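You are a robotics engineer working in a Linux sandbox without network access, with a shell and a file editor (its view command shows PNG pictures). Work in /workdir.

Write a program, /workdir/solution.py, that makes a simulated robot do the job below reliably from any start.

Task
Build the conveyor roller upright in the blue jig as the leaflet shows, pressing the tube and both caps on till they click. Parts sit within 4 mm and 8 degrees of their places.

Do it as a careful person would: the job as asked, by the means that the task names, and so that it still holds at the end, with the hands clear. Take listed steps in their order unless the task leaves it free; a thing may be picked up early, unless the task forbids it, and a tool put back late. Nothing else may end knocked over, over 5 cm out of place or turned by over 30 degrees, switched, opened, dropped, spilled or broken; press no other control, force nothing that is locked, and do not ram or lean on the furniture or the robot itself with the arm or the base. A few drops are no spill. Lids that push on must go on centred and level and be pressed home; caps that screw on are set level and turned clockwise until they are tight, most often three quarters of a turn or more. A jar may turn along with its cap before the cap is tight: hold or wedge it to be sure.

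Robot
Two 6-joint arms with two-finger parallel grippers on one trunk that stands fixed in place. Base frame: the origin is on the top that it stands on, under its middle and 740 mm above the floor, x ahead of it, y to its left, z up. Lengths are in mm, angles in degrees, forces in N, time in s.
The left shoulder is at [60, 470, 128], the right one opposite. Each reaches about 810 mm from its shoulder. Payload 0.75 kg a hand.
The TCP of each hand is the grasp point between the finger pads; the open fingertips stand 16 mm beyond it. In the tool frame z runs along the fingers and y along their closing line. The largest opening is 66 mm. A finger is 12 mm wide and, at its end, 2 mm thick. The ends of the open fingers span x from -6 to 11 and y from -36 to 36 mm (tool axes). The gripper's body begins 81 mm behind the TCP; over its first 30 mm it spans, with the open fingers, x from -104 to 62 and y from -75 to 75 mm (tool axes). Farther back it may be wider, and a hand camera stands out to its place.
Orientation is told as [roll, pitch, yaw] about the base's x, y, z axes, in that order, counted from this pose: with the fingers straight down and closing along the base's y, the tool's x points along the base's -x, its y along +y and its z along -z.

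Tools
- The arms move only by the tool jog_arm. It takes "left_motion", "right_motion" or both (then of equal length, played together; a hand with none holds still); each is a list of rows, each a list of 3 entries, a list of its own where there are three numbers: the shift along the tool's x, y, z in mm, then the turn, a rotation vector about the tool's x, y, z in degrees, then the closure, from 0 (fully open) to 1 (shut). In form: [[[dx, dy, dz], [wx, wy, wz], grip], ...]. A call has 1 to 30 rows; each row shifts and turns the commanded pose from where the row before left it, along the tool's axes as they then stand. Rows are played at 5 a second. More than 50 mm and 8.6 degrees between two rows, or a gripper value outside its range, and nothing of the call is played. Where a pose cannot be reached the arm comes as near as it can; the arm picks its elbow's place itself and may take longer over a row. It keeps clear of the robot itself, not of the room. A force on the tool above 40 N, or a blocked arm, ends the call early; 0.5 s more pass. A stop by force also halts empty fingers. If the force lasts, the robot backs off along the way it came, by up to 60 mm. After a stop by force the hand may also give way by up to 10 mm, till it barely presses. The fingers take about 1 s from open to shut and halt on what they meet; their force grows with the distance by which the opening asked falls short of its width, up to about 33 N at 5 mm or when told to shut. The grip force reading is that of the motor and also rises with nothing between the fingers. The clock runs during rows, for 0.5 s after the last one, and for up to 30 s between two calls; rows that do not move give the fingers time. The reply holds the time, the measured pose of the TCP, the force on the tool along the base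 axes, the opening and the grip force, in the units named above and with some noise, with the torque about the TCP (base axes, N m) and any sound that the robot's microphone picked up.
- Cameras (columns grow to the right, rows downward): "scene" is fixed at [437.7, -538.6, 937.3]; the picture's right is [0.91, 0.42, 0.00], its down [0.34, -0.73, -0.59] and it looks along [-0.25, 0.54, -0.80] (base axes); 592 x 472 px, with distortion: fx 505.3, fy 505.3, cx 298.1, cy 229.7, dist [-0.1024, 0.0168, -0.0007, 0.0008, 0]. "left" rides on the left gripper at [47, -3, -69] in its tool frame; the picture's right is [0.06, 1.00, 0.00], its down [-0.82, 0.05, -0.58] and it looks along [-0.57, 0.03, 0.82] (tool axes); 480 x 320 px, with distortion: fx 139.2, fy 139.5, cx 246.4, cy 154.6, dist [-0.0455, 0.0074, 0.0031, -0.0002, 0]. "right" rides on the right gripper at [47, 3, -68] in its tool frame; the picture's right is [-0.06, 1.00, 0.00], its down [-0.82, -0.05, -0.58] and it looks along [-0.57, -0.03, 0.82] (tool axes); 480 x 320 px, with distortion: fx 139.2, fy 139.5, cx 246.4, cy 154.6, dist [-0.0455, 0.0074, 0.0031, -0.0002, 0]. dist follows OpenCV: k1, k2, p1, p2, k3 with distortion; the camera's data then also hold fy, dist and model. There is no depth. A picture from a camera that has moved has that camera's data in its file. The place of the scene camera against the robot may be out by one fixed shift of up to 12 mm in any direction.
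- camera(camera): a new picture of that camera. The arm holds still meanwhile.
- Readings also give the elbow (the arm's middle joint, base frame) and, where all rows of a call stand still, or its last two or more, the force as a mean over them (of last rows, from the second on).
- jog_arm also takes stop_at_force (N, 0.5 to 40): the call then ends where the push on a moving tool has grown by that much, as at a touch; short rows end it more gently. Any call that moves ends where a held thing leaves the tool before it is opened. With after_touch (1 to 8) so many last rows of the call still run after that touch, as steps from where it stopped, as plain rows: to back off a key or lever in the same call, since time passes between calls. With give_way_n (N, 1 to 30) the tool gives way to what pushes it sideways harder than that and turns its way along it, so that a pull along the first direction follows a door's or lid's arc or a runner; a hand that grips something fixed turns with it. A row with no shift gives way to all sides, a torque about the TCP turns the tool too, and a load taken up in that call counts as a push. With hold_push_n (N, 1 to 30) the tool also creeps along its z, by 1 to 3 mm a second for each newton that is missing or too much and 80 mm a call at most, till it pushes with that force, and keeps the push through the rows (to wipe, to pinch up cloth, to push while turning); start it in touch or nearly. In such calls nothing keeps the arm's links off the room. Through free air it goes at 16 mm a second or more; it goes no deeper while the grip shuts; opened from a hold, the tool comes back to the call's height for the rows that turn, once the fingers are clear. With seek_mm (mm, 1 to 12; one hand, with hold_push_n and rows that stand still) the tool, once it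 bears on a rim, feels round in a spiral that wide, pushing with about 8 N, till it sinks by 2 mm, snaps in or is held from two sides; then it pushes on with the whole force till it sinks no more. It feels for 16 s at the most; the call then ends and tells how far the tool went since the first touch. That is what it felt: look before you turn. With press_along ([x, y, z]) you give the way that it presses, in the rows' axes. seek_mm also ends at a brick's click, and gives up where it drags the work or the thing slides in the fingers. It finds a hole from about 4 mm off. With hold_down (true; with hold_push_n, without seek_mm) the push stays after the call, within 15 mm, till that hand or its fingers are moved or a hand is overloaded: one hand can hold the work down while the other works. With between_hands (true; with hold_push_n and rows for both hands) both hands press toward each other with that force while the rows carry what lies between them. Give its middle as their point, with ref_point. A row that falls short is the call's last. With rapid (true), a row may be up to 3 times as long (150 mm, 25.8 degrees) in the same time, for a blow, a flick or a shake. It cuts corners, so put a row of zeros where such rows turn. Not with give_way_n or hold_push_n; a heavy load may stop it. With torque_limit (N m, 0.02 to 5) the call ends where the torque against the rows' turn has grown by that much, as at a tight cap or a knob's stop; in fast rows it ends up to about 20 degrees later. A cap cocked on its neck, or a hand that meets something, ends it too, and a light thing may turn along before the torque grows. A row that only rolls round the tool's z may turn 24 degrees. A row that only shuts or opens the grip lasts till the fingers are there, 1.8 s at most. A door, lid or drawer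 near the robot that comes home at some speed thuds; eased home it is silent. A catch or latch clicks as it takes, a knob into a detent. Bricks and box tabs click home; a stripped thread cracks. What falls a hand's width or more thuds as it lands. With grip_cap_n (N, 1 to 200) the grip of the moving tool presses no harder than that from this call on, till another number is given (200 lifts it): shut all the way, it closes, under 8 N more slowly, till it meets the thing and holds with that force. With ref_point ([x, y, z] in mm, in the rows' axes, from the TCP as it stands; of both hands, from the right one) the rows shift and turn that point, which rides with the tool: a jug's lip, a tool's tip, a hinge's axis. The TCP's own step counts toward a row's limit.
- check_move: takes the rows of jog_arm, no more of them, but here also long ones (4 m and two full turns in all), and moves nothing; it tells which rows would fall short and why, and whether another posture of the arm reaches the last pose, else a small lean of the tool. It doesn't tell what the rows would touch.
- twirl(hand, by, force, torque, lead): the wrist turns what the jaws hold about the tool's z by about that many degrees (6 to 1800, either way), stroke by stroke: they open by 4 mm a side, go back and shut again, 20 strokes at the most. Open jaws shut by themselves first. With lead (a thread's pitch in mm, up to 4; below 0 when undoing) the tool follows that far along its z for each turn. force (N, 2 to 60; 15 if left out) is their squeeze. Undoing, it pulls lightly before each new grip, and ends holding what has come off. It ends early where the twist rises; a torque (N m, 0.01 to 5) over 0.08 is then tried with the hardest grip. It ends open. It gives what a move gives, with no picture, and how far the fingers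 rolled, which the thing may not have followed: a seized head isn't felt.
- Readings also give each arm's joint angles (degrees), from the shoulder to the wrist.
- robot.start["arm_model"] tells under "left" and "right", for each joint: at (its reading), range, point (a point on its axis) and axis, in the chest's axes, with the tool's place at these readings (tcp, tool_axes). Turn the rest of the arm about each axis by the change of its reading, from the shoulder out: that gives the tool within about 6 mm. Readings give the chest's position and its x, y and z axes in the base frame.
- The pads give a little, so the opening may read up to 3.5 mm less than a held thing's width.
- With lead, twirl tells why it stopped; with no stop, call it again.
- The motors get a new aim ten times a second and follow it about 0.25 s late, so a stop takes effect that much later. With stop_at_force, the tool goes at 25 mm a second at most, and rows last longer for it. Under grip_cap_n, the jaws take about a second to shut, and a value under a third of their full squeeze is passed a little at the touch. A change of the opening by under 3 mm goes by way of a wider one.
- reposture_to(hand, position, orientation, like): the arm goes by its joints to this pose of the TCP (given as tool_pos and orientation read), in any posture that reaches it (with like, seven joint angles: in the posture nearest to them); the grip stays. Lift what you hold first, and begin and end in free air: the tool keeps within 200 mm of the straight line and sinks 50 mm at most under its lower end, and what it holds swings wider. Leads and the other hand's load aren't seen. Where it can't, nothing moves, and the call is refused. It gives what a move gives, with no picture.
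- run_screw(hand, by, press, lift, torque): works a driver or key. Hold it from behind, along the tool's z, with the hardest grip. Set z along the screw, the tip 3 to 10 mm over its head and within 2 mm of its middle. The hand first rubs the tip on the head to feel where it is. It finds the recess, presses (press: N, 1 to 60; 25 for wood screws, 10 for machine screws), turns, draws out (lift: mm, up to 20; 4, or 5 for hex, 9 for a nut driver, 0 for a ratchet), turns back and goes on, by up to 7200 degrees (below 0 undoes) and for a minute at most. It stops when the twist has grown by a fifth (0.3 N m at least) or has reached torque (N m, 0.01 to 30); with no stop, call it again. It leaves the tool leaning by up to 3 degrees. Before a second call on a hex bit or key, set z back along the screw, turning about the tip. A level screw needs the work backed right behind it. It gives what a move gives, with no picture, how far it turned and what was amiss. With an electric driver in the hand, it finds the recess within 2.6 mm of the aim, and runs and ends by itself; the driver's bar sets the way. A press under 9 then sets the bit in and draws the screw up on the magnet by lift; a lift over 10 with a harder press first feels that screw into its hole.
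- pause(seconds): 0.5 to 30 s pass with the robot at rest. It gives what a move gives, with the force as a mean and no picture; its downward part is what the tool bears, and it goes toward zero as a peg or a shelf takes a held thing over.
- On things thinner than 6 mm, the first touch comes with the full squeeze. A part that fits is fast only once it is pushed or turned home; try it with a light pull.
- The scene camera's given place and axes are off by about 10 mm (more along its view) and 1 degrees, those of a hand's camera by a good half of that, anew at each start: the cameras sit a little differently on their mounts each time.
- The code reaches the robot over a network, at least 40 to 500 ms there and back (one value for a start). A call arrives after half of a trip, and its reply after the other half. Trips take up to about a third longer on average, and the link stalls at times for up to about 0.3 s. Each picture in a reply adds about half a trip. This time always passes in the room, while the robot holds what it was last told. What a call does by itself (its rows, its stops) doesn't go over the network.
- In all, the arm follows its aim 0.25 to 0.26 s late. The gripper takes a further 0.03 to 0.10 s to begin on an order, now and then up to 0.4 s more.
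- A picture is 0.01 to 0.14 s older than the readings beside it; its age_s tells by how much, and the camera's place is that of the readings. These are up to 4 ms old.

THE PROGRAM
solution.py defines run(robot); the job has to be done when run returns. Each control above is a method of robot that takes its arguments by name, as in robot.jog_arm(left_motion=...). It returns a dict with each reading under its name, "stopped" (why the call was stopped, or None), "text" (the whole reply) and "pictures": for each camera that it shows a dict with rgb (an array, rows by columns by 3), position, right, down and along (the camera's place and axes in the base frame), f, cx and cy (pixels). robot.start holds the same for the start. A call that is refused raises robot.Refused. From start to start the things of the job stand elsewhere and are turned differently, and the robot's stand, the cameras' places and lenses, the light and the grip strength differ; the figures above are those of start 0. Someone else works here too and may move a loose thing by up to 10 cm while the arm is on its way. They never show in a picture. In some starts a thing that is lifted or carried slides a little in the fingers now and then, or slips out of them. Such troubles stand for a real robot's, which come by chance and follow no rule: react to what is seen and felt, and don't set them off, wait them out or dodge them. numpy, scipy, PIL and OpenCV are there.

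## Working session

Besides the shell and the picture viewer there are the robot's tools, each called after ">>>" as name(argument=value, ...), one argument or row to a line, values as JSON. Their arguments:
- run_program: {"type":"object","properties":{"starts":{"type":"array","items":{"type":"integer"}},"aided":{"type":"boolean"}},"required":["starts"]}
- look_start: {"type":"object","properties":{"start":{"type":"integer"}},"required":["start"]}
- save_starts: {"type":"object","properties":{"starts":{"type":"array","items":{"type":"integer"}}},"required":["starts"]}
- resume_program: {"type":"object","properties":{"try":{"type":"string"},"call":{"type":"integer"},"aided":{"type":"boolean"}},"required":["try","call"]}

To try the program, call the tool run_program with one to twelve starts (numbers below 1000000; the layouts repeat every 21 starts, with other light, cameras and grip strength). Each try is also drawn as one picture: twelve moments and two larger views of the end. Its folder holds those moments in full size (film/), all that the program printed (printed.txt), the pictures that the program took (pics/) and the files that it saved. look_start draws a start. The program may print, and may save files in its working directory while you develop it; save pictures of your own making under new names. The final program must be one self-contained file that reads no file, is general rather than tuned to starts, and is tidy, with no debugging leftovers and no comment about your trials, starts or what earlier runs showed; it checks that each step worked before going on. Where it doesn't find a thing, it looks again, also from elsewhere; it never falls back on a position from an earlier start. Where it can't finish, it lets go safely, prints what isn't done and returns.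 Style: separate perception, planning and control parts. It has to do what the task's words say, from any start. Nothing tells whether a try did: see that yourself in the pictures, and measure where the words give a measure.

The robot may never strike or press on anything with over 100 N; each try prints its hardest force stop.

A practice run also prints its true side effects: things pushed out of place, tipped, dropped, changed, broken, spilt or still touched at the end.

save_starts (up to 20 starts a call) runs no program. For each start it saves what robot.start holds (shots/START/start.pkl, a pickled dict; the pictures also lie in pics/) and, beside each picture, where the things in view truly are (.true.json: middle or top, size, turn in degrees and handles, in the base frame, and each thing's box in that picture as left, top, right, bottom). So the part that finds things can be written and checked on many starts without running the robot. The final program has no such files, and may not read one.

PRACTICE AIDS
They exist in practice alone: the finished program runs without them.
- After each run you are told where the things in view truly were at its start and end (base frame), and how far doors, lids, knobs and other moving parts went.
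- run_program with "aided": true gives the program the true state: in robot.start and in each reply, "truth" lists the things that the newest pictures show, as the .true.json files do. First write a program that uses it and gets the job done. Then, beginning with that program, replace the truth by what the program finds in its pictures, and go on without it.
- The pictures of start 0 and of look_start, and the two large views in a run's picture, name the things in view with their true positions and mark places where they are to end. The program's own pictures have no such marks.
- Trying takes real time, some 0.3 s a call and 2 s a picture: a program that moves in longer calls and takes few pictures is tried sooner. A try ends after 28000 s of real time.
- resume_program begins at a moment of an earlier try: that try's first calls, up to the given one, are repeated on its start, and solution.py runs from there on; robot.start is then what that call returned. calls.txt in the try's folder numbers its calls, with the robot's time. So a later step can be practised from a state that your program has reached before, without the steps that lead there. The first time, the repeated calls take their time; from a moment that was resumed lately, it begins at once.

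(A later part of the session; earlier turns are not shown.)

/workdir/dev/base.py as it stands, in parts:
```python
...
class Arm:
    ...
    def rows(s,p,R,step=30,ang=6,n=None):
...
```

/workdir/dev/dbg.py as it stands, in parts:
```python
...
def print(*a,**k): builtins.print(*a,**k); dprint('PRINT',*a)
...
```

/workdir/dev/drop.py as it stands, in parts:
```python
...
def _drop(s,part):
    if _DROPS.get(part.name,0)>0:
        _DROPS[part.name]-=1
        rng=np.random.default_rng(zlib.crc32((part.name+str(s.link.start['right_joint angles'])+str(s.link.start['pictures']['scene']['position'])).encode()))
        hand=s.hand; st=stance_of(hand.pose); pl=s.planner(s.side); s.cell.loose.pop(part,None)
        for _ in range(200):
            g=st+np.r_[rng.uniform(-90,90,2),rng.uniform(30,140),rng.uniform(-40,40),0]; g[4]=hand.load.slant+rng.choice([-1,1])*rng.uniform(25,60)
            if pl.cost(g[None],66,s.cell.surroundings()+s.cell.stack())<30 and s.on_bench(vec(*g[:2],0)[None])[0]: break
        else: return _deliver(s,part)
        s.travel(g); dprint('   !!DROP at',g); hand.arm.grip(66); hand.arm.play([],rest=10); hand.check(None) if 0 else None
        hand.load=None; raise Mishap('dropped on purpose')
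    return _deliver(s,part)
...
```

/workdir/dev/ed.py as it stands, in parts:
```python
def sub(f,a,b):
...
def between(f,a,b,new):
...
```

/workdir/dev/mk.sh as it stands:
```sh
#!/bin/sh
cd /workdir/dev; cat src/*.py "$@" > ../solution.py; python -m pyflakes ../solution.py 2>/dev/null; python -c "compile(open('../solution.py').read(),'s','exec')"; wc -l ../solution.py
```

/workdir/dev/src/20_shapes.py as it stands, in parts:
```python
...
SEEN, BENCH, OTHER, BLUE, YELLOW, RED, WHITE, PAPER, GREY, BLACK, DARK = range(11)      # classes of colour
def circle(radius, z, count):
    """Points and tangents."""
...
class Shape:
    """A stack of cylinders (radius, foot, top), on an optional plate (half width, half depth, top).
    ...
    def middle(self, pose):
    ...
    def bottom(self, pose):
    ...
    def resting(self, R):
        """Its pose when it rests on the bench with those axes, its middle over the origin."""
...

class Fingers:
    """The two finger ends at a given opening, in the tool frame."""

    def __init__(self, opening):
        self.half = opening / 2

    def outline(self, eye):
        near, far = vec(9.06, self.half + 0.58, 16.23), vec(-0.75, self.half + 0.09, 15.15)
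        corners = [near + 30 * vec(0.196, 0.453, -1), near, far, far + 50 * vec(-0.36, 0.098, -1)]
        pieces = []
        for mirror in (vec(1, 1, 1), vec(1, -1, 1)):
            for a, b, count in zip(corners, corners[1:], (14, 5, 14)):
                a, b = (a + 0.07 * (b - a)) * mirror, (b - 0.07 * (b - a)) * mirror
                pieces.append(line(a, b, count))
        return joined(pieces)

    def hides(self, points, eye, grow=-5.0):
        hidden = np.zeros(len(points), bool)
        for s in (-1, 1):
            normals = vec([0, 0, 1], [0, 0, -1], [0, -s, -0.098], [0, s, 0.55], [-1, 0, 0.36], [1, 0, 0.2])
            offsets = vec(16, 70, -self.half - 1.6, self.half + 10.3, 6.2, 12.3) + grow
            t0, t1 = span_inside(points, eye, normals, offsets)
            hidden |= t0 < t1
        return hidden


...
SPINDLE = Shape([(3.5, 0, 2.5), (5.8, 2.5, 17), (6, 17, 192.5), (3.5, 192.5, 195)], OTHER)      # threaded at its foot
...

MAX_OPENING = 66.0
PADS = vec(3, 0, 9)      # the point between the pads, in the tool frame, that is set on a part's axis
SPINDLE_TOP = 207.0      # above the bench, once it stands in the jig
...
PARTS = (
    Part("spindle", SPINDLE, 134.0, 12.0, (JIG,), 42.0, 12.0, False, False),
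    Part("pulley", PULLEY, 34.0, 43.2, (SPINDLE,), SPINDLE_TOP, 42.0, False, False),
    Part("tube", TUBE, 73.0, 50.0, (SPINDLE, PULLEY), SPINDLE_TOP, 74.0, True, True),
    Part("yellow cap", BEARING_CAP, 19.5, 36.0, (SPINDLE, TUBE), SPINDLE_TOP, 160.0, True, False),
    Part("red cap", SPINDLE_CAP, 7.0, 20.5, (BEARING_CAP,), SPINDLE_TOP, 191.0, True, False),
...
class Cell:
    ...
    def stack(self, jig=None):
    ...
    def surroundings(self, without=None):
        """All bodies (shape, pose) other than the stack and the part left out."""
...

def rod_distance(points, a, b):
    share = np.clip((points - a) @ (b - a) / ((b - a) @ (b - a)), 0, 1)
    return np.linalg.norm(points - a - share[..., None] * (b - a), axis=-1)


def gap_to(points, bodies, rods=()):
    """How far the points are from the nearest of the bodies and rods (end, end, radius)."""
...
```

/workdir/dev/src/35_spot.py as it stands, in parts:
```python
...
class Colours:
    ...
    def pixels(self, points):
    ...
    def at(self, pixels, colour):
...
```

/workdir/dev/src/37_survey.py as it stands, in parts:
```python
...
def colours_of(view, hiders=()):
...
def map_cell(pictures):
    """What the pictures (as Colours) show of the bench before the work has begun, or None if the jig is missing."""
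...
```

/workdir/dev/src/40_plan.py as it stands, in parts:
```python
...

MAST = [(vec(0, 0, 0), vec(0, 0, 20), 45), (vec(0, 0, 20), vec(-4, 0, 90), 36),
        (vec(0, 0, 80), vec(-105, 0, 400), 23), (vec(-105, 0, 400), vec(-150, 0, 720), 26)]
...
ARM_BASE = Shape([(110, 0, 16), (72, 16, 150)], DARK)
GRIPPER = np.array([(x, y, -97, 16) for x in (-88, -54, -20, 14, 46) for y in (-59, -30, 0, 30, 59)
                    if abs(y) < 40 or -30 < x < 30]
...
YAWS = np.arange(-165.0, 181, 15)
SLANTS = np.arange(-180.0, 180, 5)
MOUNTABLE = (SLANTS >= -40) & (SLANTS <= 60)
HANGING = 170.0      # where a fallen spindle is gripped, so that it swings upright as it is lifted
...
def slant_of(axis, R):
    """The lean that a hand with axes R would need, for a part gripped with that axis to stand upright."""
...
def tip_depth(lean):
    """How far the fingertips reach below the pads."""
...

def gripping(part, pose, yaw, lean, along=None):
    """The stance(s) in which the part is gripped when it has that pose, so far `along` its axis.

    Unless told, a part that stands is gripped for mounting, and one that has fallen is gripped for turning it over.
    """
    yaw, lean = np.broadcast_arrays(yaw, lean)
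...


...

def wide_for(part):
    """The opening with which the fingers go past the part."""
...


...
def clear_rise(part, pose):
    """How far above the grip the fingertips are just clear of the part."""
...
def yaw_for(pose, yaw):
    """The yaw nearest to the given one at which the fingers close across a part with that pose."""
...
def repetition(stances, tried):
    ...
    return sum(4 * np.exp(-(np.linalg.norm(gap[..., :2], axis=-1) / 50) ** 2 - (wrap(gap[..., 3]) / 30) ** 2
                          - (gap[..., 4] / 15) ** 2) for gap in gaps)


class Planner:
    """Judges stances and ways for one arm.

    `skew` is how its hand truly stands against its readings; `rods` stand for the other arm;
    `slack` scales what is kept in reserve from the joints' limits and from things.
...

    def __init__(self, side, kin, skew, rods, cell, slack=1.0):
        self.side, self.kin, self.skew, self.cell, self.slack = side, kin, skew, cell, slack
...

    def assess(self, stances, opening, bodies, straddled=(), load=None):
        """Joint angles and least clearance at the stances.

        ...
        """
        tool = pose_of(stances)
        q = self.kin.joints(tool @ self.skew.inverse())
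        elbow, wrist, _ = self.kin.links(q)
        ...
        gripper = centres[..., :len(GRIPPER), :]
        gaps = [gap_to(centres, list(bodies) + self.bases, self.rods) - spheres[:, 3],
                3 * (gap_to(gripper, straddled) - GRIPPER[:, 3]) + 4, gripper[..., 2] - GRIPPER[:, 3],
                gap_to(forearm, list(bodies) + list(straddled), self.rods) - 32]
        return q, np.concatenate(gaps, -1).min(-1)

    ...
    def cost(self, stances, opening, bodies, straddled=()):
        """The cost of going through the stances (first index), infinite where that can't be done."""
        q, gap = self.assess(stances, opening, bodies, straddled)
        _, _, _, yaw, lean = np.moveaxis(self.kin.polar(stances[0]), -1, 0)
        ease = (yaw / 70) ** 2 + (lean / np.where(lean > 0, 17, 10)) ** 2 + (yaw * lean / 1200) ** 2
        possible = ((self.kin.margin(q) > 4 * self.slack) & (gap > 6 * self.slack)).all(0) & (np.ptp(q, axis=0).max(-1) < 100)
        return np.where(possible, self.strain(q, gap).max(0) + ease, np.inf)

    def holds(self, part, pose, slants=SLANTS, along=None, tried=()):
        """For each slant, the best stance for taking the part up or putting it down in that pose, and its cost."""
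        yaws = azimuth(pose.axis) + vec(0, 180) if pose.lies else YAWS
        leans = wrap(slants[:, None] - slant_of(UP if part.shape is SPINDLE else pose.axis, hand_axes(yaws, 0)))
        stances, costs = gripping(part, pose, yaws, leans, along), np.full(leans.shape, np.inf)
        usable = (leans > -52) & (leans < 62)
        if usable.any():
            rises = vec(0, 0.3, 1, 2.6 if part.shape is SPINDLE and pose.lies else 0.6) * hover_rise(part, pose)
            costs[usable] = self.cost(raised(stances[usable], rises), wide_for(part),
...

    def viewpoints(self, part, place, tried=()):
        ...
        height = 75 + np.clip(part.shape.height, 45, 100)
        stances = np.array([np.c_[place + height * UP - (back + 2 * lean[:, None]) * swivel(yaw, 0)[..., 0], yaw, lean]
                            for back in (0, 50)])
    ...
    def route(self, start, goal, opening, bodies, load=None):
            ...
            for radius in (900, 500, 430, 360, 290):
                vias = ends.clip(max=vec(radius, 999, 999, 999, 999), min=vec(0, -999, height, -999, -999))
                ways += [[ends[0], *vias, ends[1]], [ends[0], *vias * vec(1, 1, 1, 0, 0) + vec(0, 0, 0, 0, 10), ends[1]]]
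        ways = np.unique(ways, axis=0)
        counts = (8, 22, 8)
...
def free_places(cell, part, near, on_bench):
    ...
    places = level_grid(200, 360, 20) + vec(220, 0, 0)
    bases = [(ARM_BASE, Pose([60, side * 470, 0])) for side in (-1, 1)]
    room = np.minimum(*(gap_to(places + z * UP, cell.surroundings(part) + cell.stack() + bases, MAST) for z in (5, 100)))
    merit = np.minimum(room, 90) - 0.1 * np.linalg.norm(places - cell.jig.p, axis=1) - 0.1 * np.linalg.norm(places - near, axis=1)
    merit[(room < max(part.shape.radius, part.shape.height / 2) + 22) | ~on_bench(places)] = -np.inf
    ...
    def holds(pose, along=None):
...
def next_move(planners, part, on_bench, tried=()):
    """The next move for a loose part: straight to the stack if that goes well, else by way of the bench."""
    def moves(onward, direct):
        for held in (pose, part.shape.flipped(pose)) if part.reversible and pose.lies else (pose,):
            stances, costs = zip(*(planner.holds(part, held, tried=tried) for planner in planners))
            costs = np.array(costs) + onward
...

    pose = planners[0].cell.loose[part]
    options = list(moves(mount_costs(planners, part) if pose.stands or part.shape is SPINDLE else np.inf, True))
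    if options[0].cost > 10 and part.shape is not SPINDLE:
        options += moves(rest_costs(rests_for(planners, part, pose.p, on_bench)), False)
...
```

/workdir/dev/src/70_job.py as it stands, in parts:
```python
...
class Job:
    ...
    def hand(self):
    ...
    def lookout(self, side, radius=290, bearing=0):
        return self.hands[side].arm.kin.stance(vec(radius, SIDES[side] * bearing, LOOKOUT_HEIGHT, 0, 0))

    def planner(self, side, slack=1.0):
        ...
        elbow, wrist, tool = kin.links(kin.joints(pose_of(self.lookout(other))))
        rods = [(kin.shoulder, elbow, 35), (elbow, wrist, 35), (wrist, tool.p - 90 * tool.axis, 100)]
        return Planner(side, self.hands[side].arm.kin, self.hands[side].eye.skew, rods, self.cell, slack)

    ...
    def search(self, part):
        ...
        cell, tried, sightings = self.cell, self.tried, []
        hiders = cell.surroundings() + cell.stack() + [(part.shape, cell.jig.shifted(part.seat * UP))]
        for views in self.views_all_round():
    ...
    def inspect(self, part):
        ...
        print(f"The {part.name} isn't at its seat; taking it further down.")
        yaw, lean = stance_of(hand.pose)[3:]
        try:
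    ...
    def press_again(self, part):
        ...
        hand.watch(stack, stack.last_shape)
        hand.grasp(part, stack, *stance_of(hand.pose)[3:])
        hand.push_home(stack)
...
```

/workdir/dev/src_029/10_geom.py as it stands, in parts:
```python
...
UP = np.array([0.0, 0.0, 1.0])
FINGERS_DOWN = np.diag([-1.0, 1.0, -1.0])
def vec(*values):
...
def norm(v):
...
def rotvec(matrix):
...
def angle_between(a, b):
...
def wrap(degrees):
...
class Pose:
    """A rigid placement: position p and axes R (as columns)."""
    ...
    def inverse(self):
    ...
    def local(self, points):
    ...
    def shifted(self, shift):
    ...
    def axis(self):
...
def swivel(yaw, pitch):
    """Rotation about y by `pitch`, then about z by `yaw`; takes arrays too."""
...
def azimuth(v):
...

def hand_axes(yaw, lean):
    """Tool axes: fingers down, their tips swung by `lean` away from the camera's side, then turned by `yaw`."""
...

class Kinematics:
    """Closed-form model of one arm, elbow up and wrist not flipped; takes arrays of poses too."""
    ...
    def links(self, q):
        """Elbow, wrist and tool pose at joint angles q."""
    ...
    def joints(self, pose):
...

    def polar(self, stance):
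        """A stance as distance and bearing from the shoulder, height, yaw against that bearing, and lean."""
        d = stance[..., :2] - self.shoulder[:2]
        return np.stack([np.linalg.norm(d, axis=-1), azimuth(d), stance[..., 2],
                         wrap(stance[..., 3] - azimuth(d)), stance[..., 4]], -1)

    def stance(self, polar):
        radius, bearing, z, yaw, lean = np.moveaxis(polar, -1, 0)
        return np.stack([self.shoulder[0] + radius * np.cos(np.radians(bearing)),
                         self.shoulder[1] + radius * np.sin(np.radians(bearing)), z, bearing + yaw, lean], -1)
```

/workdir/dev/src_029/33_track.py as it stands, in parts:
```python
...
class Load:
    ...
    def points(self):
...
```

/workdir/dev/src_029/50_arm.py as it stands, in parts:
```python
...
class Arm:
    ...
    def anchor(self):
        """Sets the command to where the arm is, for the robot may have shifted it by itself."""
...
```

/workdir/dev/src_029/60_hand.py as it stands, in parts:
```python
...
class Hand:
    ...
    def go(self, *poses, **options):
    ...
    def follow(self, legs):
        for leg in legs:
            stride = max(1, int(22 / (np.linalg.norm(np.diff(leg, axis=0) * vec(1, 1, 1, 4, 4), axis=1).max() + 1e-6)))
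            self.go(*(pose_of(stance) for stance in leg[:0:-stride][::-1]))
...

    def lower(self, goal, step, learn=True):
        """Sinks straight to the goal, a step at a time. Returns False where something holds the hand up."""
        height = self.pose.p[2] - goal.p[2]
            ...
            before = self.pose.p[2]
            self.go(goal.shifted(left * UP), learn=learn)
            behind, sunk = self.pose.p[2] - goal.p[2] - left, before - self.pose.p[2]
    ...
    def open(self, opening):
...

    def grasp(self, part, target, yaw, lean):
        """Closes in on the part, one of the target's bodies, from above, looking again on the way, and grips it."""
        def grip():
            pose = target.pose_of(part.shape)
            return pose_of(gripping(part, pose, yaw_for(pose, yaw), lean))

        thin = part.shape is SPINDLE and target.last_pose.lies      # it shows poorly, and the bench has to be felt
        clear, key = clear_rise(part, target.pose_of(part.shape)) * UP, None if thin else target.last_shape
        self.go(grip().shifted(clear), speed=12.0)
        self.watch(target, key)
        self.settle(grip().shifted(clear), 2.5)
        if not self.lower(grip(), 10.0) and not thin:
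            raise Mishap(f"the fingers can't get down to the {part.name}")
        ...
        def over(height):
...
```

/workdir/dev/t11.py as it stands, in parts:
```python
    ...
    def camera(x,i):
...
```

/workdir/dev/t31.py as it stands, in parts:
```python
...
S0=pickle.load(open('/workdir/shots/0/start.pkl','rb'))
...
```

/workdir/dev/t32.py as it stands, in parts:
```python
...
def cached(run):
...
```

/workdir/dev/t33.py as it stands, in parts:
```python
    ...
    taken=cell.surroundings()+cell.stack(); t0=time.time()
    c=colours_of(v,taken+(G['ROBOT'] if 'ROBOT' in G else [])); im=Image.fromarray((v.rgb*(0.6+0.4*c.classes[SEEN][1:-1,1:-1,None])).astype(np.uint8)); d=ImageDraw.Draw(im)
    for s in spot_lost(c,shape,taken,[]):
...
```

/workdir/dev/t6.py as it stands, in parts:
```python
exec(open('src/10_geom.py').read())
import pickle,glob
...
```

```bash
cd /workdir/dev; python - <<'EOF'
from ed import *
between('src/10_geom.py','def hand_axes(','class Kinematics:','''def hand_axes(yaw, lean, roll=0):
    """Tool axes: fingers down, swung by `lean` away from the camera's side, sideways by `roll`, and turned by `yaw`."""
    return swivel(np.asarray(yaw) - 90, roll) @ swivel(90, -np.asarray(lean)) @ FINGERS_DOWN


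def pose_of(stance):
    """The tool pose(s) of stance(s): x, y, z, yaw, lean and roll."""
    return Pose(stance[..., :3], hand_axes(stance[..., 3], stance[..., 4], stance[..., 5]))


def stance_of(pose):
    yaw, roll = azimuth(pose.R[:, 1]) - 90, 90 - angle_between(pose.R[:, 1], UP)
    x, _, z = pose.axis @ hand_axes(yaw, 0, roll)
    return np.r_[pose.p, yaw, np.degrees(np.arctan2(-x, z)), roll]


def way_out(yaw, roll):
    """The direction in which the hand leaves a grip: up, but for the roll."""
    return -hand_axes(yaw, 0, roll)[..., 2]


''')
between('src/10_geom.py','    def polar(self, stance):','','''    def polar(self, stance):
        """A stance as distance and bearing from the shoulder, height, yaw against that bearing, lean and roll."""
        d = stance[..., :2] - self.shoulder[:2]
        _, _, z, yaw, lean, roll = np.moveaxis(stance, -1, 0)
        return np.stack([np.linalg.norm(d, axis=-1), azimuth(d), z, wrap(yaw - azimuth(d)), lean, roll], -1)

    def stance(self, polar):
        radius, bearing, z, yaw, lean, roll = np.moveaxis(polar, -1, 0)
        return np.stack([self.shoulder[0] + radius * np.cos(np.radians(bearing)),
                         self.shoulder[1] + radius * np.sin(np.radians(bearing)), z, bearing + yaw, lean, roll], -1)
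''')
# rods as shapes
between('src/20_shapes.py','def rod_distance(','','''def gap_to(points, bodies):
    """How far the points are from the nearest of the bodies (shape, pose)."""
    return np.min([np.full(points.shape[:-1], np.inf)] + [shape.distance(pose.local(points)) for shape, pose in bodies], 0)
''')
sub('src/20_shapes.py','class Fingers:','''class Rod:
    """All that lies within a radius of the line between two points."""

    def __init__(self, a, b, radius):
        self.start, self.way, self.radius = np.array(a, float), np.subtract(b, a), radius

    def distance(self, points):
        share = np.clip((points - self.start) @ self.way / (self.way @ self.way), 0, 1)
        return np.linalg.norm(points - self.start - share[..., None] * self.way, axis=-1) - self.radius

    def hides(self, points, eye, grow):
        return np.any([self.distance(points + share * (eye - points)) < grow for share in np.linspace(0, 1, 50)], 0)


def rods(*rows):
    return [(Rod(*row), Pose()) for row in rows]


class Fingers:''')
sub('src/20_shapes.py','''MAX_OPENING = 66.0
''','''MAST = rods(((0, 0, 0), (0, 0, 20), 45), ((0, 0, 20), (-4, 0, 90), 36),
            ((0, 0, 80), (-105, 0, 400), 23), ((-105, 0, 400), (-150, 0, 720), 26))
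ARM_BASES = ([(Shape([(110, 0, 16), (72, 16, 150)], DARK), Pose([60, y, 0])) for y in (-470, 470)]
             + rods(*(((-120, y, 30), (0, y, 30), 55) for y in (-470, 470))))

MAX_OPENING = 66.0
''')
between('src/40_plan.py','MAST = [','GRIPPER =','')
sub('src/40_plan.py','''MOUNTABLE =''','''ROLLS = (0, -15, 15, -28, 28)      # at which a thick part can be gripped as it lies on its side
MOUNTABLE =''')
between('src/40_plan.py','def gripping(','def wide_for(','''def gripping(part, pose, yaw, lean, roll=0, along=None):
    """The stance(s) in which the part is gripped when it has that pose, so far `along` its axis.

    Unless told, a part that stands is gripped for mounting, and one that has fallen is gripped for turning it over.
    """
    angles = np.stack(np.broadcast_arrays(yaw, lean, roll), -1)
    depth = tip_depth(angles[..., 1])
    if along is None:
        along = part.tips + depth if pose.stands else HANGING if part.shape is SPINDLE else part.shape.height / 2
    pads = pose.p + (along + 0 * depth)[..., None] * pose.axis
    pads[..., 2] = np.maximum(pads[..., 2], part.shape.bottom(pose) + depth + 1.5)
    return np.concatenate([pads - hand_axes(yaw, lean, roll) @ PADS, angles], -1)


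def raised(stance, by):
    way = way_out(stance[..., 3], stance[..., 5])
    return stance + np.multiply.outer(by, np.concatenate([way, 0 * way], -1))


''')
sub('src/40_plan.py','''                          - (gap[..., 4] / 15) ** 2) for gap in gaps)''','''                          - ((gap[..., 4:] / 15) ** 2).sum(-1)) for gap in gaps)''')
sub('src/40_plan.py','''its readings; `rods` stand for the other arm;''','''its readings; `other_arm` lists bodies;''')
between('src/40_plan.py','    def __init__(self, side, kin, skew, rods','    def assess(','''    def __init__(self, side, kin, skew, other_arm, cell, slack=1.0):
        self.side, self.kin, self.skew, self.cell, self.slack = side, kin, skew, cell, slack
        self.other_arm = other_arm

''')
sub('src/40_plan.py','''gap_to(centres, list(bodies) + self.bases, self.rods)''','''gap_to(centres, bodies + ARM_BASES)''')
sub('src/40_plan.py','''gap_to(forearm, list(bodies) + list(straddled), self.rods)''','''gap_to(forearm, bodies + list(straddled))''')
sub('src/40_plan.py','''        tool = pose_of(stances)
''','''        tool, bodies = pose_of(stances), bodies + MAST + self.other_arm
''')
sub('src/40_plan.py','''        _, _, _, yaw, lean = np.moveaxis(self.kin.polar(stances[0]), -1, 0)
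        ease = (yaw / 70) ** 2 + (lean / np.where(lean > 0, 17, 10)) ** 2 + (yaw * lean / 1200) ** 2
''','''        _, _, _, yaw, lean, roll = np.moveaxis(self.kin.polar(stances[0]), -1, 0)
        ease = (yaw / 70) ** 2 + (lean / np.where(lean > 0, 17, 10)) ** 2 + (yaw * lean / 1200) ** 2 + (roll / 10) ** 2
''')
between('src/40_plan.py','    def holds(self','        usable =','''    def holds(self, part, pose, slants=SLANTS, along=None, tried=()):
        """For each slant, the best stance for taking the part up or putting it down in that pose, and its cost."""
        yaws = azimuth(pose.axis) + vec(0, 180) if pose.lies else YAWS
        rolls = ROLLS if pose.lies and along is None and part.shape.radius > 20 else 0
        yaws, rolls = (a.ravel() for a in np.meshgrid(yaws, rolls))
        leans = wrap(slants[:, None] - slant_of(UP if part.shape is SPINDLE else pose.axis, hand_axes(yaws, 0, rolls)))
        stances, costs = gripping(part, pose, yaws, leans, rolls, along), np.full(leans.shape, np.inf)
''')
sub('src/40_plan.py','''swivel(yaw, 0)[..., 0], yaw, lean]''','''swivel(yaw, 0)[..., 0], yaw, lean, 0 * yaw]''')
sub('src/40_plan.py','''                vias = ends.clip(max=vec(radius, 999, 999, 999, 999), min=vec(0, -999, height, -999, -999))
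                ways += [[ends[0], *vias, ends[1]], [ends[0], *vias * vec(1, 1, 1, 0, 0) + vec(0, 0, 0, 0, 10), ends[1]]]
''','''                vias = np.c_[ends[:, 0].clip(max=radius), ends[:, 1], ends[:, 2].clip(min=height)]
                ways += [[ends[0], *np.c_[vias, angles], ends[1]] for angles in (ends[:, 3:], [(0, 10, 0)] * 2)]
''')
sub('src/40_plan.py','''    bases = [(ARM_BASE, Pose([60, side * 470, 0])) for side in (-1, 1)]
    room = np.minimum(*(gap_to(places + z * UP, cell.surroundings(part) + cell.stack() + bases, MAST) for z in (5, 100)))
''','''    room = np.minimum(*(gap_to(places + z * UP, cell.surroundings(part) + cell.stack() + ARM_BASES + MAST) for z in (5, 100)))
''')
sub('src/60_hand.py','vec(1, 1, 1, 4, 4)','vec(1, 1, 1, 4, 4, 4)')
sub('src/60_hand.py','''    def lower(self, goal, step, learn=True):
        """Sinks straight to the goal, a step at a time.''','''    def lower(self, goal, step, learn=True, whence=UP):
        """Sinks straight to the goal, a step at a time.''')
sub('src/60_hand.py','self.go(goal.shifted(left * UP), learn=learn)','self.go(goal.shifted(left * whence / whence[2]), learn=learn)')
sub('src/60_hand.py','def grasp(self, part, target, yaw, lean):','def grasp(self, part, target, yaw, lean, roll=0):')
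sub('src/60_hand.py','yaw_for(pose, yaw), lean))','yaw_for(pose, yaw), lean, roll))')
sub('src/60_hand.py','''        clear, key = clear_rise(part, target.pose_of(part.shape)) * UP, None if thin else target.last_shape
''','''        clear = clear_rise(part, target.pose_of(part.shape)) * way_out(yaw, roll)
        key = None if thin else target.last_shape
''')
sub('src/60_hand.py','self.lower(grip(), 10.0) and not thin','self.lower(grip(), 10.0, whence=clear) and not thin')
sub('src/70_job.py','LOOKOUT_HEIGHT, 0, 0))','LOOKOUT_HEIGHT, 0, 0, 0))')
sub('src/70_job.py','''        rods = [(kin.shoulder, elbow, 35), (elbow, wrist, 35), (wrist, tool.p - 90 * tool.axis, 100)]
        return Planner(side, self.hands[side].arm.kin, self.hands[side].eye.skew, rods, self.cell, slack)''','''        other_arm = rods((kin.shoulder, elbow, 35), (elbow, wrist, 35), (wrist, tool.p - 90 * tool.axis, 100))
        return Planner(side, self.hands[side].arm.kin, self.hands[side].eye.skew, other_arm, self.cell, slack)''')
sub('src/70_job.py','yaw, lean = stance_of(hand.pose)[3:]','yaw, lean = stance_of(hand.pose)[3:5]')
sub('src/70_job.py','*stance_of(hand.pose)[3:])','*stance_of(hand.pose)[3:5])')
sub('src/70_job.py','hiders = cell.surroundings() + cell.stack() + [','hiders = cell.surroundings() + cell.stack() + MAST + [')
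sub('drop.py','rng.uniform(-40,40),0]','rng.uniform(-40,40),0,0]')
sub('t33.py',"(G['ROBOT'] if 'ROBOT' in G else [])","MAST")
EOF
python t33.py 029_start61 PULLEY 20 21 22 23 24 33 34 35 36
cat > t34.py <<'EOF'
# feasibility of fallen-part moves next to things
from t32 import *
def planners(cell,slack):
    kins={s:Kinematics(S0['arm_model'][s],vec(0,0,128)) for s in ('left','right')}; out=[]
    for side,other in (('left','right'),('right','left')):
        kin=kins[other]; e,w,t=kin.links(kin.joints(pose_of(kin.stance(vec(290,0,330,0,0,0)))))
        out.append(Planner(side,kins[side],Pose(),rods((kin.shoulder,e,35),(e,w,35),(w,t.p-90*t.axis,100)),cell,slack))
    return out
if __name__=='__main__':
  rng=np.random.default_rng(0)
  for _ in range(200):
    st=np.r_[rng.uniform(-300,300,3),rng.uniform(-170,170),rng.uniform(-60,60),rng.uniform(-30,30)]
    assert abs(wrap(stance_of(pose_of(st))-st)).max()<1e-6
  for run in ('029_start61','029_start53'):
    views,truth=cached(run); pictures=[colours_of(v) for v in views]; cell0=map_cell(pictures)
    on_bench=lambda places: np.max([p.at(p.pixels(places[:,None]+circle(45,0,8)[0]),BENCH) for p in pictures],0).mean(1)>0.8
    for k in (1,2):
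        part=PARTS[k]; cell=copy(cell0); cell.mounted=list(PARTS[:k]); cell.loose={p:q for p,q in cell0.loose.items() if p not in PARTS[:k]}
        cases=[('base',vec(60,470,0),122,a) for a in (-115,-80,-40,0,40)]+[('mast',vec(0,0,0),68,a) for a in (-90,90,130)]+[('jig',cell.jig.p,76,azimuth(cell.jig.R[:,0])+a) for a in (0,90,180,270)]
        for name,c,r,a in cases:
            pose=part.shape.resting(swivel(a+90,part.shape.tilts[0])).shifted(c+r*swivel(a,0)[:,0]); cell.loose[part]=pose
            if gap_to(part.shape.middle(pose)[None],cell.surroundings(part)+MAST+cell.stack())[0]<15: continue
            t0=time.time(); m=next(filter(None,(next_move(planners(cell,s),part,on_bench) for s in (1,.2))),None)
            print(run,part.name,name,round(a),m and (m.side,round(m.cost,1),m.stance.round()),'%.1fs'%(time.time()-t0),flush=True)
EOF
python t34.py
```

```text
20 left [  2.5  358.75   0.  ] [-0.99  0.    0.1 ] 0.57 7.9 0.2s
21 scene [-27.81 347.81   0.  ] [ 0.86 -0.5   0.1 ] 0.51 32.3 0.6s
21 scene [704.5 439.5   0. ] [ 0.5  -0.86  0.1 ] 0.46 65.8 0.6s
23 left [572.5  731.25   0.  ] [ 0.86 -0.5   0.1 ] 0.41 27.7 0.2s
24 left [ 275.   -403.75    0.  ] [0.86 0.5  0.1 ] 0.42 37.0 0.2s
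34 right [  1.25 345.     0.  ] [-0.99  0.    0.1 ] 0.54 30.7 0.3s
34 right [215.44 689.56   0.  ] [ 0.86 -0.5   0.1 ] 0.42 63.1 0.4s
36 left [ 209.17 -459.17    0.  ] [-0.99  0.    0.1 ] 0.57 46.5 0.3s
36 left [542.95 733.41   0.  ] [-0.86  0.5   0.1 ] 0.40 24.2 0.3s
agreed (array([  1.26, 357.6 ,   0.  ]), np.float64(0.47071446020789803))
029_start61 pulley base -115 ('left', np.float64(56.2), array([  9., 354.,  33., -25.,   0.,  28.])) 21.1s
029_start61 pulley base -80 ('left', np.float64(56.2), array([ 85., 346.,  33.,  10.,   0.,  28.])) 27.4s
029_start61 pulley base -40 ('left', np.float64(55.7), array([155., 387.,  33., 230.,  -0., -28.])) 27.8s
029_start61 pulley base 0 ('left', np.float64(55.7), array([186., 467.,  33., 270.,  -0., -28.])) 24.4s
029_start61 pulley base 40 ('left', np.float64(55.7), array([159., 549.,  33., 310.,  -0., -28.])) 26.1s
029_start61 pulley mast -90 None 49.3s
029_start61 pulley mast 90 None 43.4s
029_start61 pulley mast 130 None 39.9s
029_start61 pulley jig 40 None 43.6s
029_start61 pulley jig 130 ('left', np.float64(47.9), array([ 186.,  258.,   31., -140.,  -34.,   15.])) 22.4s
029_start61 pulley jig 220 ('left', np.float64(48.5), array([182., 152.,  34., -50.,  16.,  15.])) 28.2s
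029_start61 pulley jig 310 ('left', np.float64(47.5), array([290., 141.,  34., 220.,  -1., -15.])) 27.8s
029_start61 tube base -115 ('left', np.float64(53.8), array([ 14., 354.,  31., -25., -30.,  28.])) 27.5s
029_start61 tube base -80 ('left', np.float64(53.8), array([  75.,  346.,   31., -170.,  -30.,  -28.])) 27.8s
029_start61 tube base -40 ('left', np.float64(53.4), array([ 151.,  384.,   31., -130.,  -30.,  -28.])) 24.3s
029_start61 tube base 0 ('left', np.float64(53.4), array([185., 477.,  31.,  90., -30.,  28.])) 25.3s
029_start61 tube base 40 ('left', np.float64(53.4), array([160., 545.,  31., -50., -30., -28.])) 23.3s
029_start61 tube mast -90 None 45.3s
Still running in the background as job /tmp/bash_jobs.1000/74334460a34d (pid 10368).
```

```bash
kill -- -$(cat /tmp/bash_jobs.1000/74334460a34d/pid); cd /workdir/dev; python - <<'EOF'
from ed import *
sub('src/40_plan.py','along=None, tried=()):','along=None, tried=(), rolls=0):')
sub('src/40_plan.py','''        rolls = ROLLS if pose.lies and along is None and part.shape.radius > 20 else 0
''','')
sub('src/40_plan.py','planner.holds(part, held, tried=tried) for','planner.holds(part, held, tried=tried, rolls=rolls) for')
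sub('src/40_plan.py','''    pose = planners[0].cell.loose[part]
''','''    pose = planners[0].cell.loose[part]
    rolls = ROLLS if pose.lies and part.shape.radius > 20 else 0
''')
sub('src/40_plan.py','# at which a thick part can be gripped as it lies on its side','# for gripping a thick part that has rolled against something')
EOF
./mk.sh dbg.py; cat ../runs/029_start61/calls.txt | sed -n 80,95p | cut -c1-150
```

```text
2298 ../solution.py
80 137.1 s jog_arm
81 139.2 s jog_arm
82 140.2 s jog_arm
83 141.8 s jog_arm
84 142.1 s camera
85 145.2 s jog_arm
86 146.2 s reposture_to
87 148.0 s jog_arm
88 149.0 s jog_arm
89 151.0 s jog_arm
90 152.6 s jog_arm
91 152.9 s camera
92 158.4 s jog_arm
93 158.7 s camera
94 159.9 s jog_arm
95 160.2 s camera
```

```bash
cd /workdir/dev; cat > res.py <<'EOF'


# ---- resuming in mid-job (practice only)
_run2=run
def run(robot):
    S0=pickle.load(open('/workdir/shots/0/start.pkl','rb')); st=dict(robot.pause(seconds=0.5)); st['arm_model']=S0['arm_model']; st['chest position']=S0['chest position']
    st['pictures']={c:robot.camera(camera=c)['pictures'][c] for c in ('left','right','scene')}
    robot.start=st; _run2(robot)
_survey=Job.survey
def _sv(s,*a,**k):
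    for h in s.hands.values(): h.arm.anchor()
    _survey(s,*a,**k); s.cell.mounted=list(PARTS[:_DONE]); s.link.snaps=sum(p.clicks for p in s.cell.mounted)
    for p in PARTS[:_DONE+1]: s.cell.loose.pop(p,None)
Job.survey=_sv
EOF
echo "_DONE=1" > r1.py; ./mk.sh dbg.py res.py r1.py
```

```text
2313 ../solution.py
```

>>> resume_program(
  try="029_start61",
  call=90,
  aided=true,
)

```text
start 61: the program ran to its end; ended at 1390 s after 472 calls; force stops 1, the hardest at 41 N; side effects: none; picture: runs/030_start61/film.png
truly, at the start (base frame, mm): steel spindle middle [488.0, 375.0, 104.0], turned -135.0 degrees; black drive pulley middle [110.0, 287.0, 23.0], turned -15.0 degrees; roller tube middle [164.0, 59.0, 50.0], turned 66.0 degrees; yellow bearing cap middle [204.0, -142.0, 14.0], turned 121.0 degrees; red spindle cap middle [311.0, 281.0, 10.0], turned 146.0 degrees
truly, at the end (base frame, mm): steel spindle middle [237.0, 201.0, 110.0], turned 177.0 degrees; black drive pulley middle [-9.0, 343.0, 24.0], turned 64.0 degrees; roller tube middle [164.0, 59.0, 50.0], turned 66.0 degrees; yellow bearing cap middle [204.0, -142.0, 14.0], turned 121.0 degrees; red spindle cap middle [311.0, 281.0, 10.0], turned 146.0 degrees
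Trying again: the fingers can't get down to the pulley.
Trying again: the fingers can't get down to the pulley.
Trying again: the fingers can't get down to the pulley.
Trying again: the fingers can't get down to the pulley.
Trying again: the fingers can't get down to the pulley.
Trying again: the fingers can't get down to the pulley.
Trying again: the pulley isn't where it was.
Trying again: the arm stopped: stopped in row 2 (left hand): the force on the tool passed its limit at 41 N (the readings are from after the stop); the commanded pose is now the measured one.
Trying again: the fingers can't get down to the pulley.
Trying again: the fingers can't get down to the pulley.
Trying again: the fingers can't get down to the pulley.
Trying again: the fingers can't get down to the pulley.
Trying again: the fingers can't get down to the pulley.
Trying again: the fingers can't get down to the pulley.
Trying again: the fingers can't get down to the pulley.
Trying again: the fingers can't get down to the pulley.
Trying again: the fingers can't get down to the pulley.
Trying again: the fingers can't get down to the pulley.
Trying again: the fingers can't get down to the pulley.
Trying again: the fingers can't get down to the pulley.
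Trying again: the fingers can't get down to the pulley.
Trying again: the fingers can't get down to the pulley.
Trying again: the fingers can't get down to the pulley.
Giving up, as the pulley couldn't be mounted. Not mounted: pulley, tube, yellow cap, red cap.
```

```bash
cd /workdir/dev; sed -n 14,75p ../runs/030_start61/debug.txt | cut -c1-230; grep -n "plan" ../runs/030_start61/debug.txt | cut -c1-200
```

```text
mount [ 39.9   4.6 -67.8] [ 0.3 -0.3 -0.2] [0.7]
survey jig [240.7 204.7   0. ] leaflet (array([470., -30.,   0.]), -132) skews [array([-0.6, -3.1,  2.7]), array([2.2, 2.1, 0.9])]
    pulley [163.5  61.5   0. ] ([-6.0, 352.0, 24.0], 84)
    tube [163.1  62.5   0. ] ([164.0, 59.0, 50.0], 0)
    yellow cap [ 200.1 -142.3    0. ] ([204.0, -142.0, 14.0], 0)
    red cap [313.2 280.1   0. ] ([311.0, 281.0, 10.0], 0)
    spindle [491.6 372.2   6. ] ([237.0, 201.0, 110.0], 0)
== search pulley left real 194 truth ([-6.0, 352.0, 24.0], 84)
      follow t222.3 c26 p [349.5 469.4 329.8] err [-0.5 -0.6 -0.2] [ 0.2  0.1 -0.2] F [-5.3 -0.3 -5.5] w 66.0
      follow t226.5 c28 p [281.3 286.2 330.3] err [-0.9  2.6  0.3] [-0.1  0.1  0.4] F [-2.6  2.3 -5.7] w 66.0
      follow t230.8 c30 p [109.7 184.9 331.2] err [-0.7  0.5  1.2] [-0.1 -0.1 -0.2] F [-1.2  5.6 -4.6] w 66.0
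      follow t233.1 c32 p [111.2 275.7 330. ] err [-0.6 -1.1  0. ] [-0.1 -0.1 -0.2] F [ 0.5 -4.7  3. ] w 66.0
      follow t240.1 c34 p [352.8 469.6 326.6] err [ 2.8 -0.4 -3.4] [-0.1  0.7 -0.1] F [-4.6  0.4 -3. ] w 66.0
      follow t242.5 c35 p [ 349.  -470.2  329.9] err [-1.  -0.2 -0.1] [-0.2  0.3 -0.1] F [5.9 1.1 5.8] w 66.0
      follow t246.8 c37 p [ 281.8 -284.1  330.3] err [-0.4 -0.5  0.3] [ 0.3  0.2 -0. ] F [1.  0.3 1.1] w 66.0
      follow t251.0 c39 p [ 109.6 -183.2  330. ] err [-0.8  1.2  0. ] [0.1 0.1 0.2] F [2.  4.2 4.3] w 66.0
      follow t253.2 c41 p [ 110.3 -279.4  331.1] err [-1.5 -2.6  1.1] [ 0.3 -0.2  0.2] F [1.3 4.7 4.2] w 66.0
      follow t260.3 c43 p [ 351.2 -471.5  327.4] err [ 1.2 -1.5 -2.6] [-0.2  0.1  0. ] F [-4.3  0.3 -2.9] w 66.0
== examine pulley left real 229 truth ([-6.0, 352.0, 24.0], 84)
   grip 66.0 -> 66.0 0.1
      follow t270.8 c46 p [ -9.7 337.8 131.7] err [ 2.4 -0.8  1.7] [-0.6  0.2  0.4] F [-1.8 -6.1  1.2] w 66.0
      follow t271.8 c47 p [-13.1 339.1 119.3] err [-1.   0.5 -1.7] [ 0.3 -0.1  0.1] F [ 1.7 -0.7  3.7] w 66.0
      follow t273.7 c49 p [ 12.9 379.8 121.2] err [-0.  -2.1  0.2] [-0.2 -0.1 -0.5] F [-2.4 -3.7  1.5] w 66.0
      hyp pic21 merit 59 share 0.67 [  4.2 361.1  24.6] [-0.9  0.4  0.1]
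      hyp pic21 merit 48 share 0.68 [  3.4 361.4  24.9] [-0.9  0.4  0.1]
      hyp pic21 merit 47 share 0.67 [  3.8 361.2  24.3] [-0.9  0.3  0.1]
      hyp pic21 merit 44 share 0.65 [  3.5 361.5  25. ] [-0.9  0.3  0.1]
      hyp pic21 merit 22 share 0.55 [  9.1 360.   25.9] [ 0.9 -0.4  0.1]
      hyp pic21 merit 5 share 0.53 [  6.5 361.2  19.4] [ 0.  0. -1.]
== fetch pulley left real 245 truth ([-6.0, 352.0, 24.0], 84)
  plan ('left', 54.9, array([ -0.9, 358.5,  33. , 158.8,   0.3, -28. ]), False) pose [ 24.7 353.1  22.7] [-0.9  0.4  0.1]
   grip 66.0 -> 66.0 0.1
      follow t299.4 c52 p [ 14.3 383.2 130.4] err [-0.3  0.8  0.4] [-0.4  0.5  0.3] F [ 0.4 -2.8  3.7] w 66.0
      follow t300.8 c53 p [-14.3 325.5 128.7] err [-0.7 -0.2 -1.3] [ 0.3 -0.3 -0.2] F [ 1.5  4.  -2.6] w 66.0
      follow t305.9 c54 p [-14.4 323.4  99. ] err [-0.8 -2.3 -0.3] [-0.1 -0.2  0.1] F [ 2.8  4.2 -1. ] w 66.0
  pic22 target True d [5.8 7.6 3.7] yaw 1.8 dskew [-1.6  1.6 -0.5] own [] sup [68] [189] skew [-2.3 -1.5  2.1] base [ 24.3 355.6  26.4]
 - grasp None
   !!extra jog_arm {'left hand out of reach, approached as far as the arm can': "row 2 (row 2: the arm would meet the robot's body; short by 5.0 mm and 1.0 degrees)"}
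      grasp t308.1 c56 p [-11.  333.2  85.7] err [-2.4 -8.6 11.8] [-0.8 -0.7 -1. ] F [-0.5 -0.5  2. ] w 66.0
  pic23 target True d [ 0.5 -1.2  0.1] yaw -0.2 dskew [-0.4  0.4  0. ] own [] sup [59] [189] skew [-2.7 -1.1  2.1] base [ 24.7 354.4  26.4]
  pic23 target True d [ 2.  -1.7  1.4] yaw -0.5 dskew [ 0.   1.7 -0. ] own [] sup [61] [188] skew [-2.7 -1.1  2.1] base [ 24.7 354.4  26.4]
      settle t310.2 c58 p [ -9.9 334.2  85.1] err [-1.7 -6.4 11.1] [-0.2 -0.7 -1.3] F [0.7 2.9 1.3] w 66.0
   !!extra jog_arm {'left hand out of reach, approached as far as the arm can': "row 1 (row 1: the arm would meet the robot's body; short by 11.0 mm and 1.0 degrees)"}
      settle t311.2 c59 p [ -9.8 334.1  85. ] err [-1.6 -6.5 11. ] [-0.2 -0.6 -1.3] F [0.5 1.8 1.2] w 66.0
   !!extra jog_arm {'left hand out of reach, approached as far as the arm can': "row 2 (row 2: the arm would meet the robot's body; short by 3.0 mm and 0.0 degrees)"}
      settle t312.4 c60 p [ -9.5 335.2  85.6] err [-1.3 -5.4 11.6] [ 0.2 -0.8 -1. ] F [-0.3 -0.2  0.8] w 66.0
      settle t313.6 c61 p [-10.3 335.6  86.7] err [-2.1 -5.  12.7] [ 0.5 -0.8 -0.8] F [-1.6 -1.1  2.8] w 66.0
      settle t314.8 c62 p [-11.1 336.   86.6] err [-2.9 -4.6 12.6] [ 0.7 -0.4 -0.4] F [-2.3 -2.3  1.5] w 66.0
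      settle t316.1 c63 p [-11.  334.7  86.6] err [-2.8 -5.9 12.6] [ 0.4 -0.2 -0.3] F [-0.4 -1.3  2.5] w 66.0
      lower t317.1 c64 p [-10.9 334.8  86.3] err [-2.2 -4.5  9.7] [ 0.4 -0.2 -0.3] F [-1.  -1.7  1.9] w 66.0
PRINT Trying again: the fingers can't get down to the pulley.
      relax t318.1 c65 p [-15.2 327.   96. ] err [-4.3 -7.8  9.7] [-0.3  0.2 -0.1] F [ 1.9  4.  -2. ] w 66.0
   grip 66.0 -> 66.0 0.1
      rise t321.7 c67 p [-28.6 309.8 251.7] err [-13.3 -17.    8.7] [-0.5  0.8 -0.9] F [-0.7 -0.9 -3.8] w 66.0
== fetch pulley left real 288 truth ([-6.0, 352.0, 24.0], 84)
  plan ('left', 57.4, array([  2.6, 358.6,  33.4, 340.6,   9.7,  28. ]), False) pose [ 24.3 355.6  22.7] [-0.9  0.3  0.1]
   grip 66.0 -> 66.0 0.1
      follow t346.2 c70 p [-16.1 313.7 110.1] err [ -7.  -11.7  10.5] [-0.2  0.4 -0.6] F [ 2.3  4.4 -1.2] w 66.0
  pic24 target True d [5.4 3.4 3.4] yaw -0.3 dskew [0.7 0.9 0.1] own [] sup [81] [220] skew [-1.  -1.2  2.5] base [ 29.7 358.9  26.1]
== fetch pulley left real 320 truth ([-6.0, 352.0, 24.0], 84)
  plan ('left', 64.0, array([  8. , 361.9,  33.4, 340.3,   9.7,  28. ]), False) pose [ 29.7 358.9  22.7] [-0.9  0.3  0.1]
   grip 66.0 -> 66.0 0.0
44:  plan ('left', 54.9, array([ -0.9, 358.5,  33. , 158.8,   0.3, -28. ]), False) pose [ 24.7 353.1  22.7] [-0.9  0.4  0.1]
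69:  plan ('left', 57.4, array([  2.6, 358.6,  33.4, 340.6,   9.7,  28. ]), False) pose [ 24.3 355.6  22.7] [-0.9  0.3  0.1]
74:  plan ('left', 64.0, array([  8. , 361.9,  33.4, 340.3,   9.7,  28. ]), False) pose [ 29.7 358.9  22.7] [-0.9  0.3  0.1]
94:  plan ('left', 65.2, array([  2.6, 363.7,  32.8, 160.4,  -4.7, -28. ]), False) pose [ 29.1 358.7  22.7] [-0.9  0.3  0.1]
116:  plan ('left', 61.1, array([  4.9, 358.5,  33. , 340.3,  -0.3,  28. ]), False) pose [ 25.  355.7  22.7] [-0.9  0.3  0.1]
135:  plan ('left', 68.2, array([  4. , 362.5,  33.2, 160. ,   5.3, -28. ]), False) pose [ 29.  358.   22.7] [-0.9  0.3  0.1]
157:  plan ('left', 53.4, array([ -8.7, 359.6,  30.7, 166.5, -29.7, -28. ]), False) pose [ 21.1 355.6  22.7] [-1.   0.2  0.1]
181:  plan ('left', 68.0, array([  6.9, 360.5,  33.4, 340.4,   9.7,  28. ]), False) pose [ 28.6 357.5  22.7] [-0.9  0.3  0.1]
225:  plan ('left', 66.0, array([  8.2, 357.2,  32.4, 337.8, -10.3,  28. ]), False) pose [ 26.6 353.9  22.7] [-0.9  0.4  0.1]
247:  plan ('left', 66.7, array([ -1.4, 361.9,  32.6, 339.2,  44.7,  28. ]), False) pose [ 25.4 356.   22.7] [-0.9  0.4  0.1]
264:  plan ('left', 58.2, array([ -0.3, 355.7,  31.3, 163.9, -29.2, -15. ]), False) pose [ 28.9 349.   22.7] [-1.   0.3  0.1]
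286:  plan ('left', 60.1, array([ -0.6, 355. ,  30.7, 163.2, -29.7, -28. ]), False) pose [ 28.9 349.2  22.7] [-1.   0.3  0.1]
293:  plan ('left', 65.2, array([ -2.8, 360.8,  30.7, 162.1, -29.7, -28. ]), False) pose [ 26.6 354.5  22.7] [-0.9  0.3  0.1]
323:  plan ('left', 69.8, array([  7.8, 359. ,  33.4, 164. ,  10.3, -28. ]), False) pose [ 32.2 356.5  22.7] [-1.   0.3  0.1]
347:  plan ('left', 60.7, array([ -1.8, 350.3,  33.5, 161.9,  20.3, -28. ]), False) pose [ 21.1 347.6  22.7] [-0.9  0.3  0.1]
369:  plan ('left', 59.0, array([ -7. , 351.9,  33.2, 162.3,  -9.2, -15. ]), False) pose [ 19.6 345.7  22.7] [-0.9  0.3  0.1]
391:  plan ('left', 62.7, array([ -0.5, 351.7,  33.5, 342.8,  19.7,  28. ]), False) pose [ 22.8 349.1  22.7] [-1.   0.3  0.1]
417:  plan ('left', 67.6, array([ -0.8, 358. ,  32.6, 342.1,  44.7,  28. ]), False) pose [ 26.2 353.5  22.7] [-0.9  0.3  0.1]
437:  plan ('left', 62.1, array([ -0.4, 353.8,  31.3, 164.4, -29.2, -15. ]), False) pose [ 28.9 347.4  22.7] [-1.   0.3  0.1]
461:  plan ('left', 63.9, array([  4.1, 353.2,  33.3, 342.8,  44.2,  15. ]), False) pose [ 30.6 347.3  22.7] [-0.9  0.3  0.1]
481:  plan ('left', 65.3, array([ 10.9, 350.1,  32.7, 344.4,  -5.3,  28. ]), False) pose [ 30.3 348.9  22.7] [-1.   0.3  0.1]
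503:  plan ('left', 65.0, array([ -2.1, 354.1,  32.5, 162.8,  -9.7, -28. ]), False) pose [ 25.2 349.8  22.7] [-0.9  0.3  0.1]
524:  plan ('left', 67.1, array([  3.3, 351.2,  33.5, 162. ,  20.3, -28. ]), False) pose [ 26.2 348.4  22.7] [-0.9  0.3  0.1]
546:  plan ('left', 62.9, array([ -2.4, 349.7,  34.2, 342.2,  19.2,  15. ]), False) pose [ 20.2 345.   22.7] [-0.9  0.3  0.1]
566:  plan ('left', 69.2, array([  0.2, 356.5,  30.7, 163.7, -29.7, -28. ]), False) pose [ 29.8 350.9  22.7] [-1.   0.3  0.1]
587:  plan ('left', 69.3, array([  2. , 355.4,  33.3, 343.6,  44.2,  15. ]), False) pose [ 28.6 349.9  22.7] [-1.   0.3  0.1]
```

```bash
cd /workdir/dev; grep -c "out of reach" ../runs/02[89]*/debug.txt | tr '\n' ' '; grep -h "out of reach" ../runs/02[1-9]*/debug.txt | sed 's/.*(row [0-9]*: //; s/short by.*//' | sort | uniq -c; grep -l check_move *.py; 
cat > e6.py <<'EOF'


def run(robot):
    job=Job(robot); hand=job.hand; out=open('out.txt','w'); hand.open(66)
    hand.follow([hand.arm.kin.stance(np.linspace(*hand.arm.kin.polar(np.array([stance_of(hand.pose),job.lookout('left',290,60)])),30))])
    def ok(pads,yaw,lean,roll,grip=0.0):
        R=hand_axes(yaw,lean,roll); goal=Pose(pads-R@PADS,R); up=goal.shifted(vec(0,0,0)+120*way_out(yaw,roll)); rows=[]; last=hand.arm.sent
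        for g in (up,goal):
            st=last.inverse()@g; rows.append([st.p.tolist(),rotvec(st.R).tolist(),grip]); last=g
        r=robot.check_move(left_motion=rows); return r
    r=ok(vec(60,340,25),0,0,28); builtins_print=print; print({k:v for k,v in r.items() if k!='truth'})
    r=ok(vec(60,240,25),0,0,28); print({k:v for k,v in r.items() if k!='truth'})
EOF
./mk.sh e6.py
```

```text
../runs/028_start40/debug.txt:0 ../runs/028_start41/debug.txt:0 ../runs/028_start42/debug.txt:0 ../runs/028_start43/debug.txt:0 ../runs/028_start44/debug.txt:0 ../runs/028_start45/debug.txt:0 ../runs/028_start46/debug.txt:0 ../runs/028_start47/debug.txt:0 ../runs/028_start48/debug.txt:0 ../runs/028_start49/debug.txt:0 ../runs/028_start50/debug.txt:0 ../runs/028_start51/debug.txt:0 ../runs/029_start52/debug.txt:0 ../runs/029_start53/debug.txt:0 ../runs/029_start54/debug.txt:0 ../runs/029_start55/debug.txt:0 ../runs/029_start56/debug.txt:0 ../runs/029_start57/debug.txt:0 ../runs/029_start58/debug.txt:0 ../runs/029_start59/debug.txt:0 ../runs/029_start60/debug.txt:0 ../runs/029_start61/debug.txt:0 ../runs/029_start62/debug.txt:0 ../runs/029_start63/debug.txt:0       2 the arm would meet the robot's body; 
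e1.py
e5.py
2223 ../solution.py
```

>>> run_program(
  starts=[61],
  aided=true,
)

```text
start 61: the program ran to its end; ended at 8 s after 4 calls; force stops 0; side effects: none; picture: runs/031_start61/film.png
truly, at the start (base frame, mm): steel spindle middle [488.0, 375.0, 104.0], turned -135.0 degrees; black drive pulley middle [110.0, 287.0, 23.0], turned -15.0 degrees; roller tube middle [164.0, 59.0, 50.0], turned 66.0 degrees; yellow bearing cap middle [204.0, -142.0, 14.0], turned 121.0 degrees; red spindle cap middle [311.0, 281.0, 10.0], turned 146.0 degrees
truly, at the end (base frame, mm): steel spindle middle [488.0, 375.0, 104.0], turned -135.0 degrees; black drive pulley middle [110.0, 287.0, 23.0], turned -15.0 degrees; roller tube middle [164.0, 59.0, 50.0], turned 66.0 degrees; yellow bearing cap middle [204.0, -142.0, 14.0], turned 121.0 degrees; red spindle cap middle [311.0, 281.0, 10.0], turned 146.0 degrees; leaflet middle [475.0, -26.0, 133.0], turned -132.0 degrees
{'stopped': None, 'text': "left hand would fall short: row 2 (row 2: the arm would meet the robot's body; short by 31.0 mm and 0.0 degrees; no clear posture reaches the last pose from here)", 'left hand would fall short': "row 2 (row 2: the arm would meet the robot's body; short by 31.0 mm and 0.0 degrees; no clear posture reaches the last pose from here)", 'pictures': {}}
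{'stopped': None, 'text': 'every row is in reach', 'every row is in reach': '', 'pictures': {}}
```

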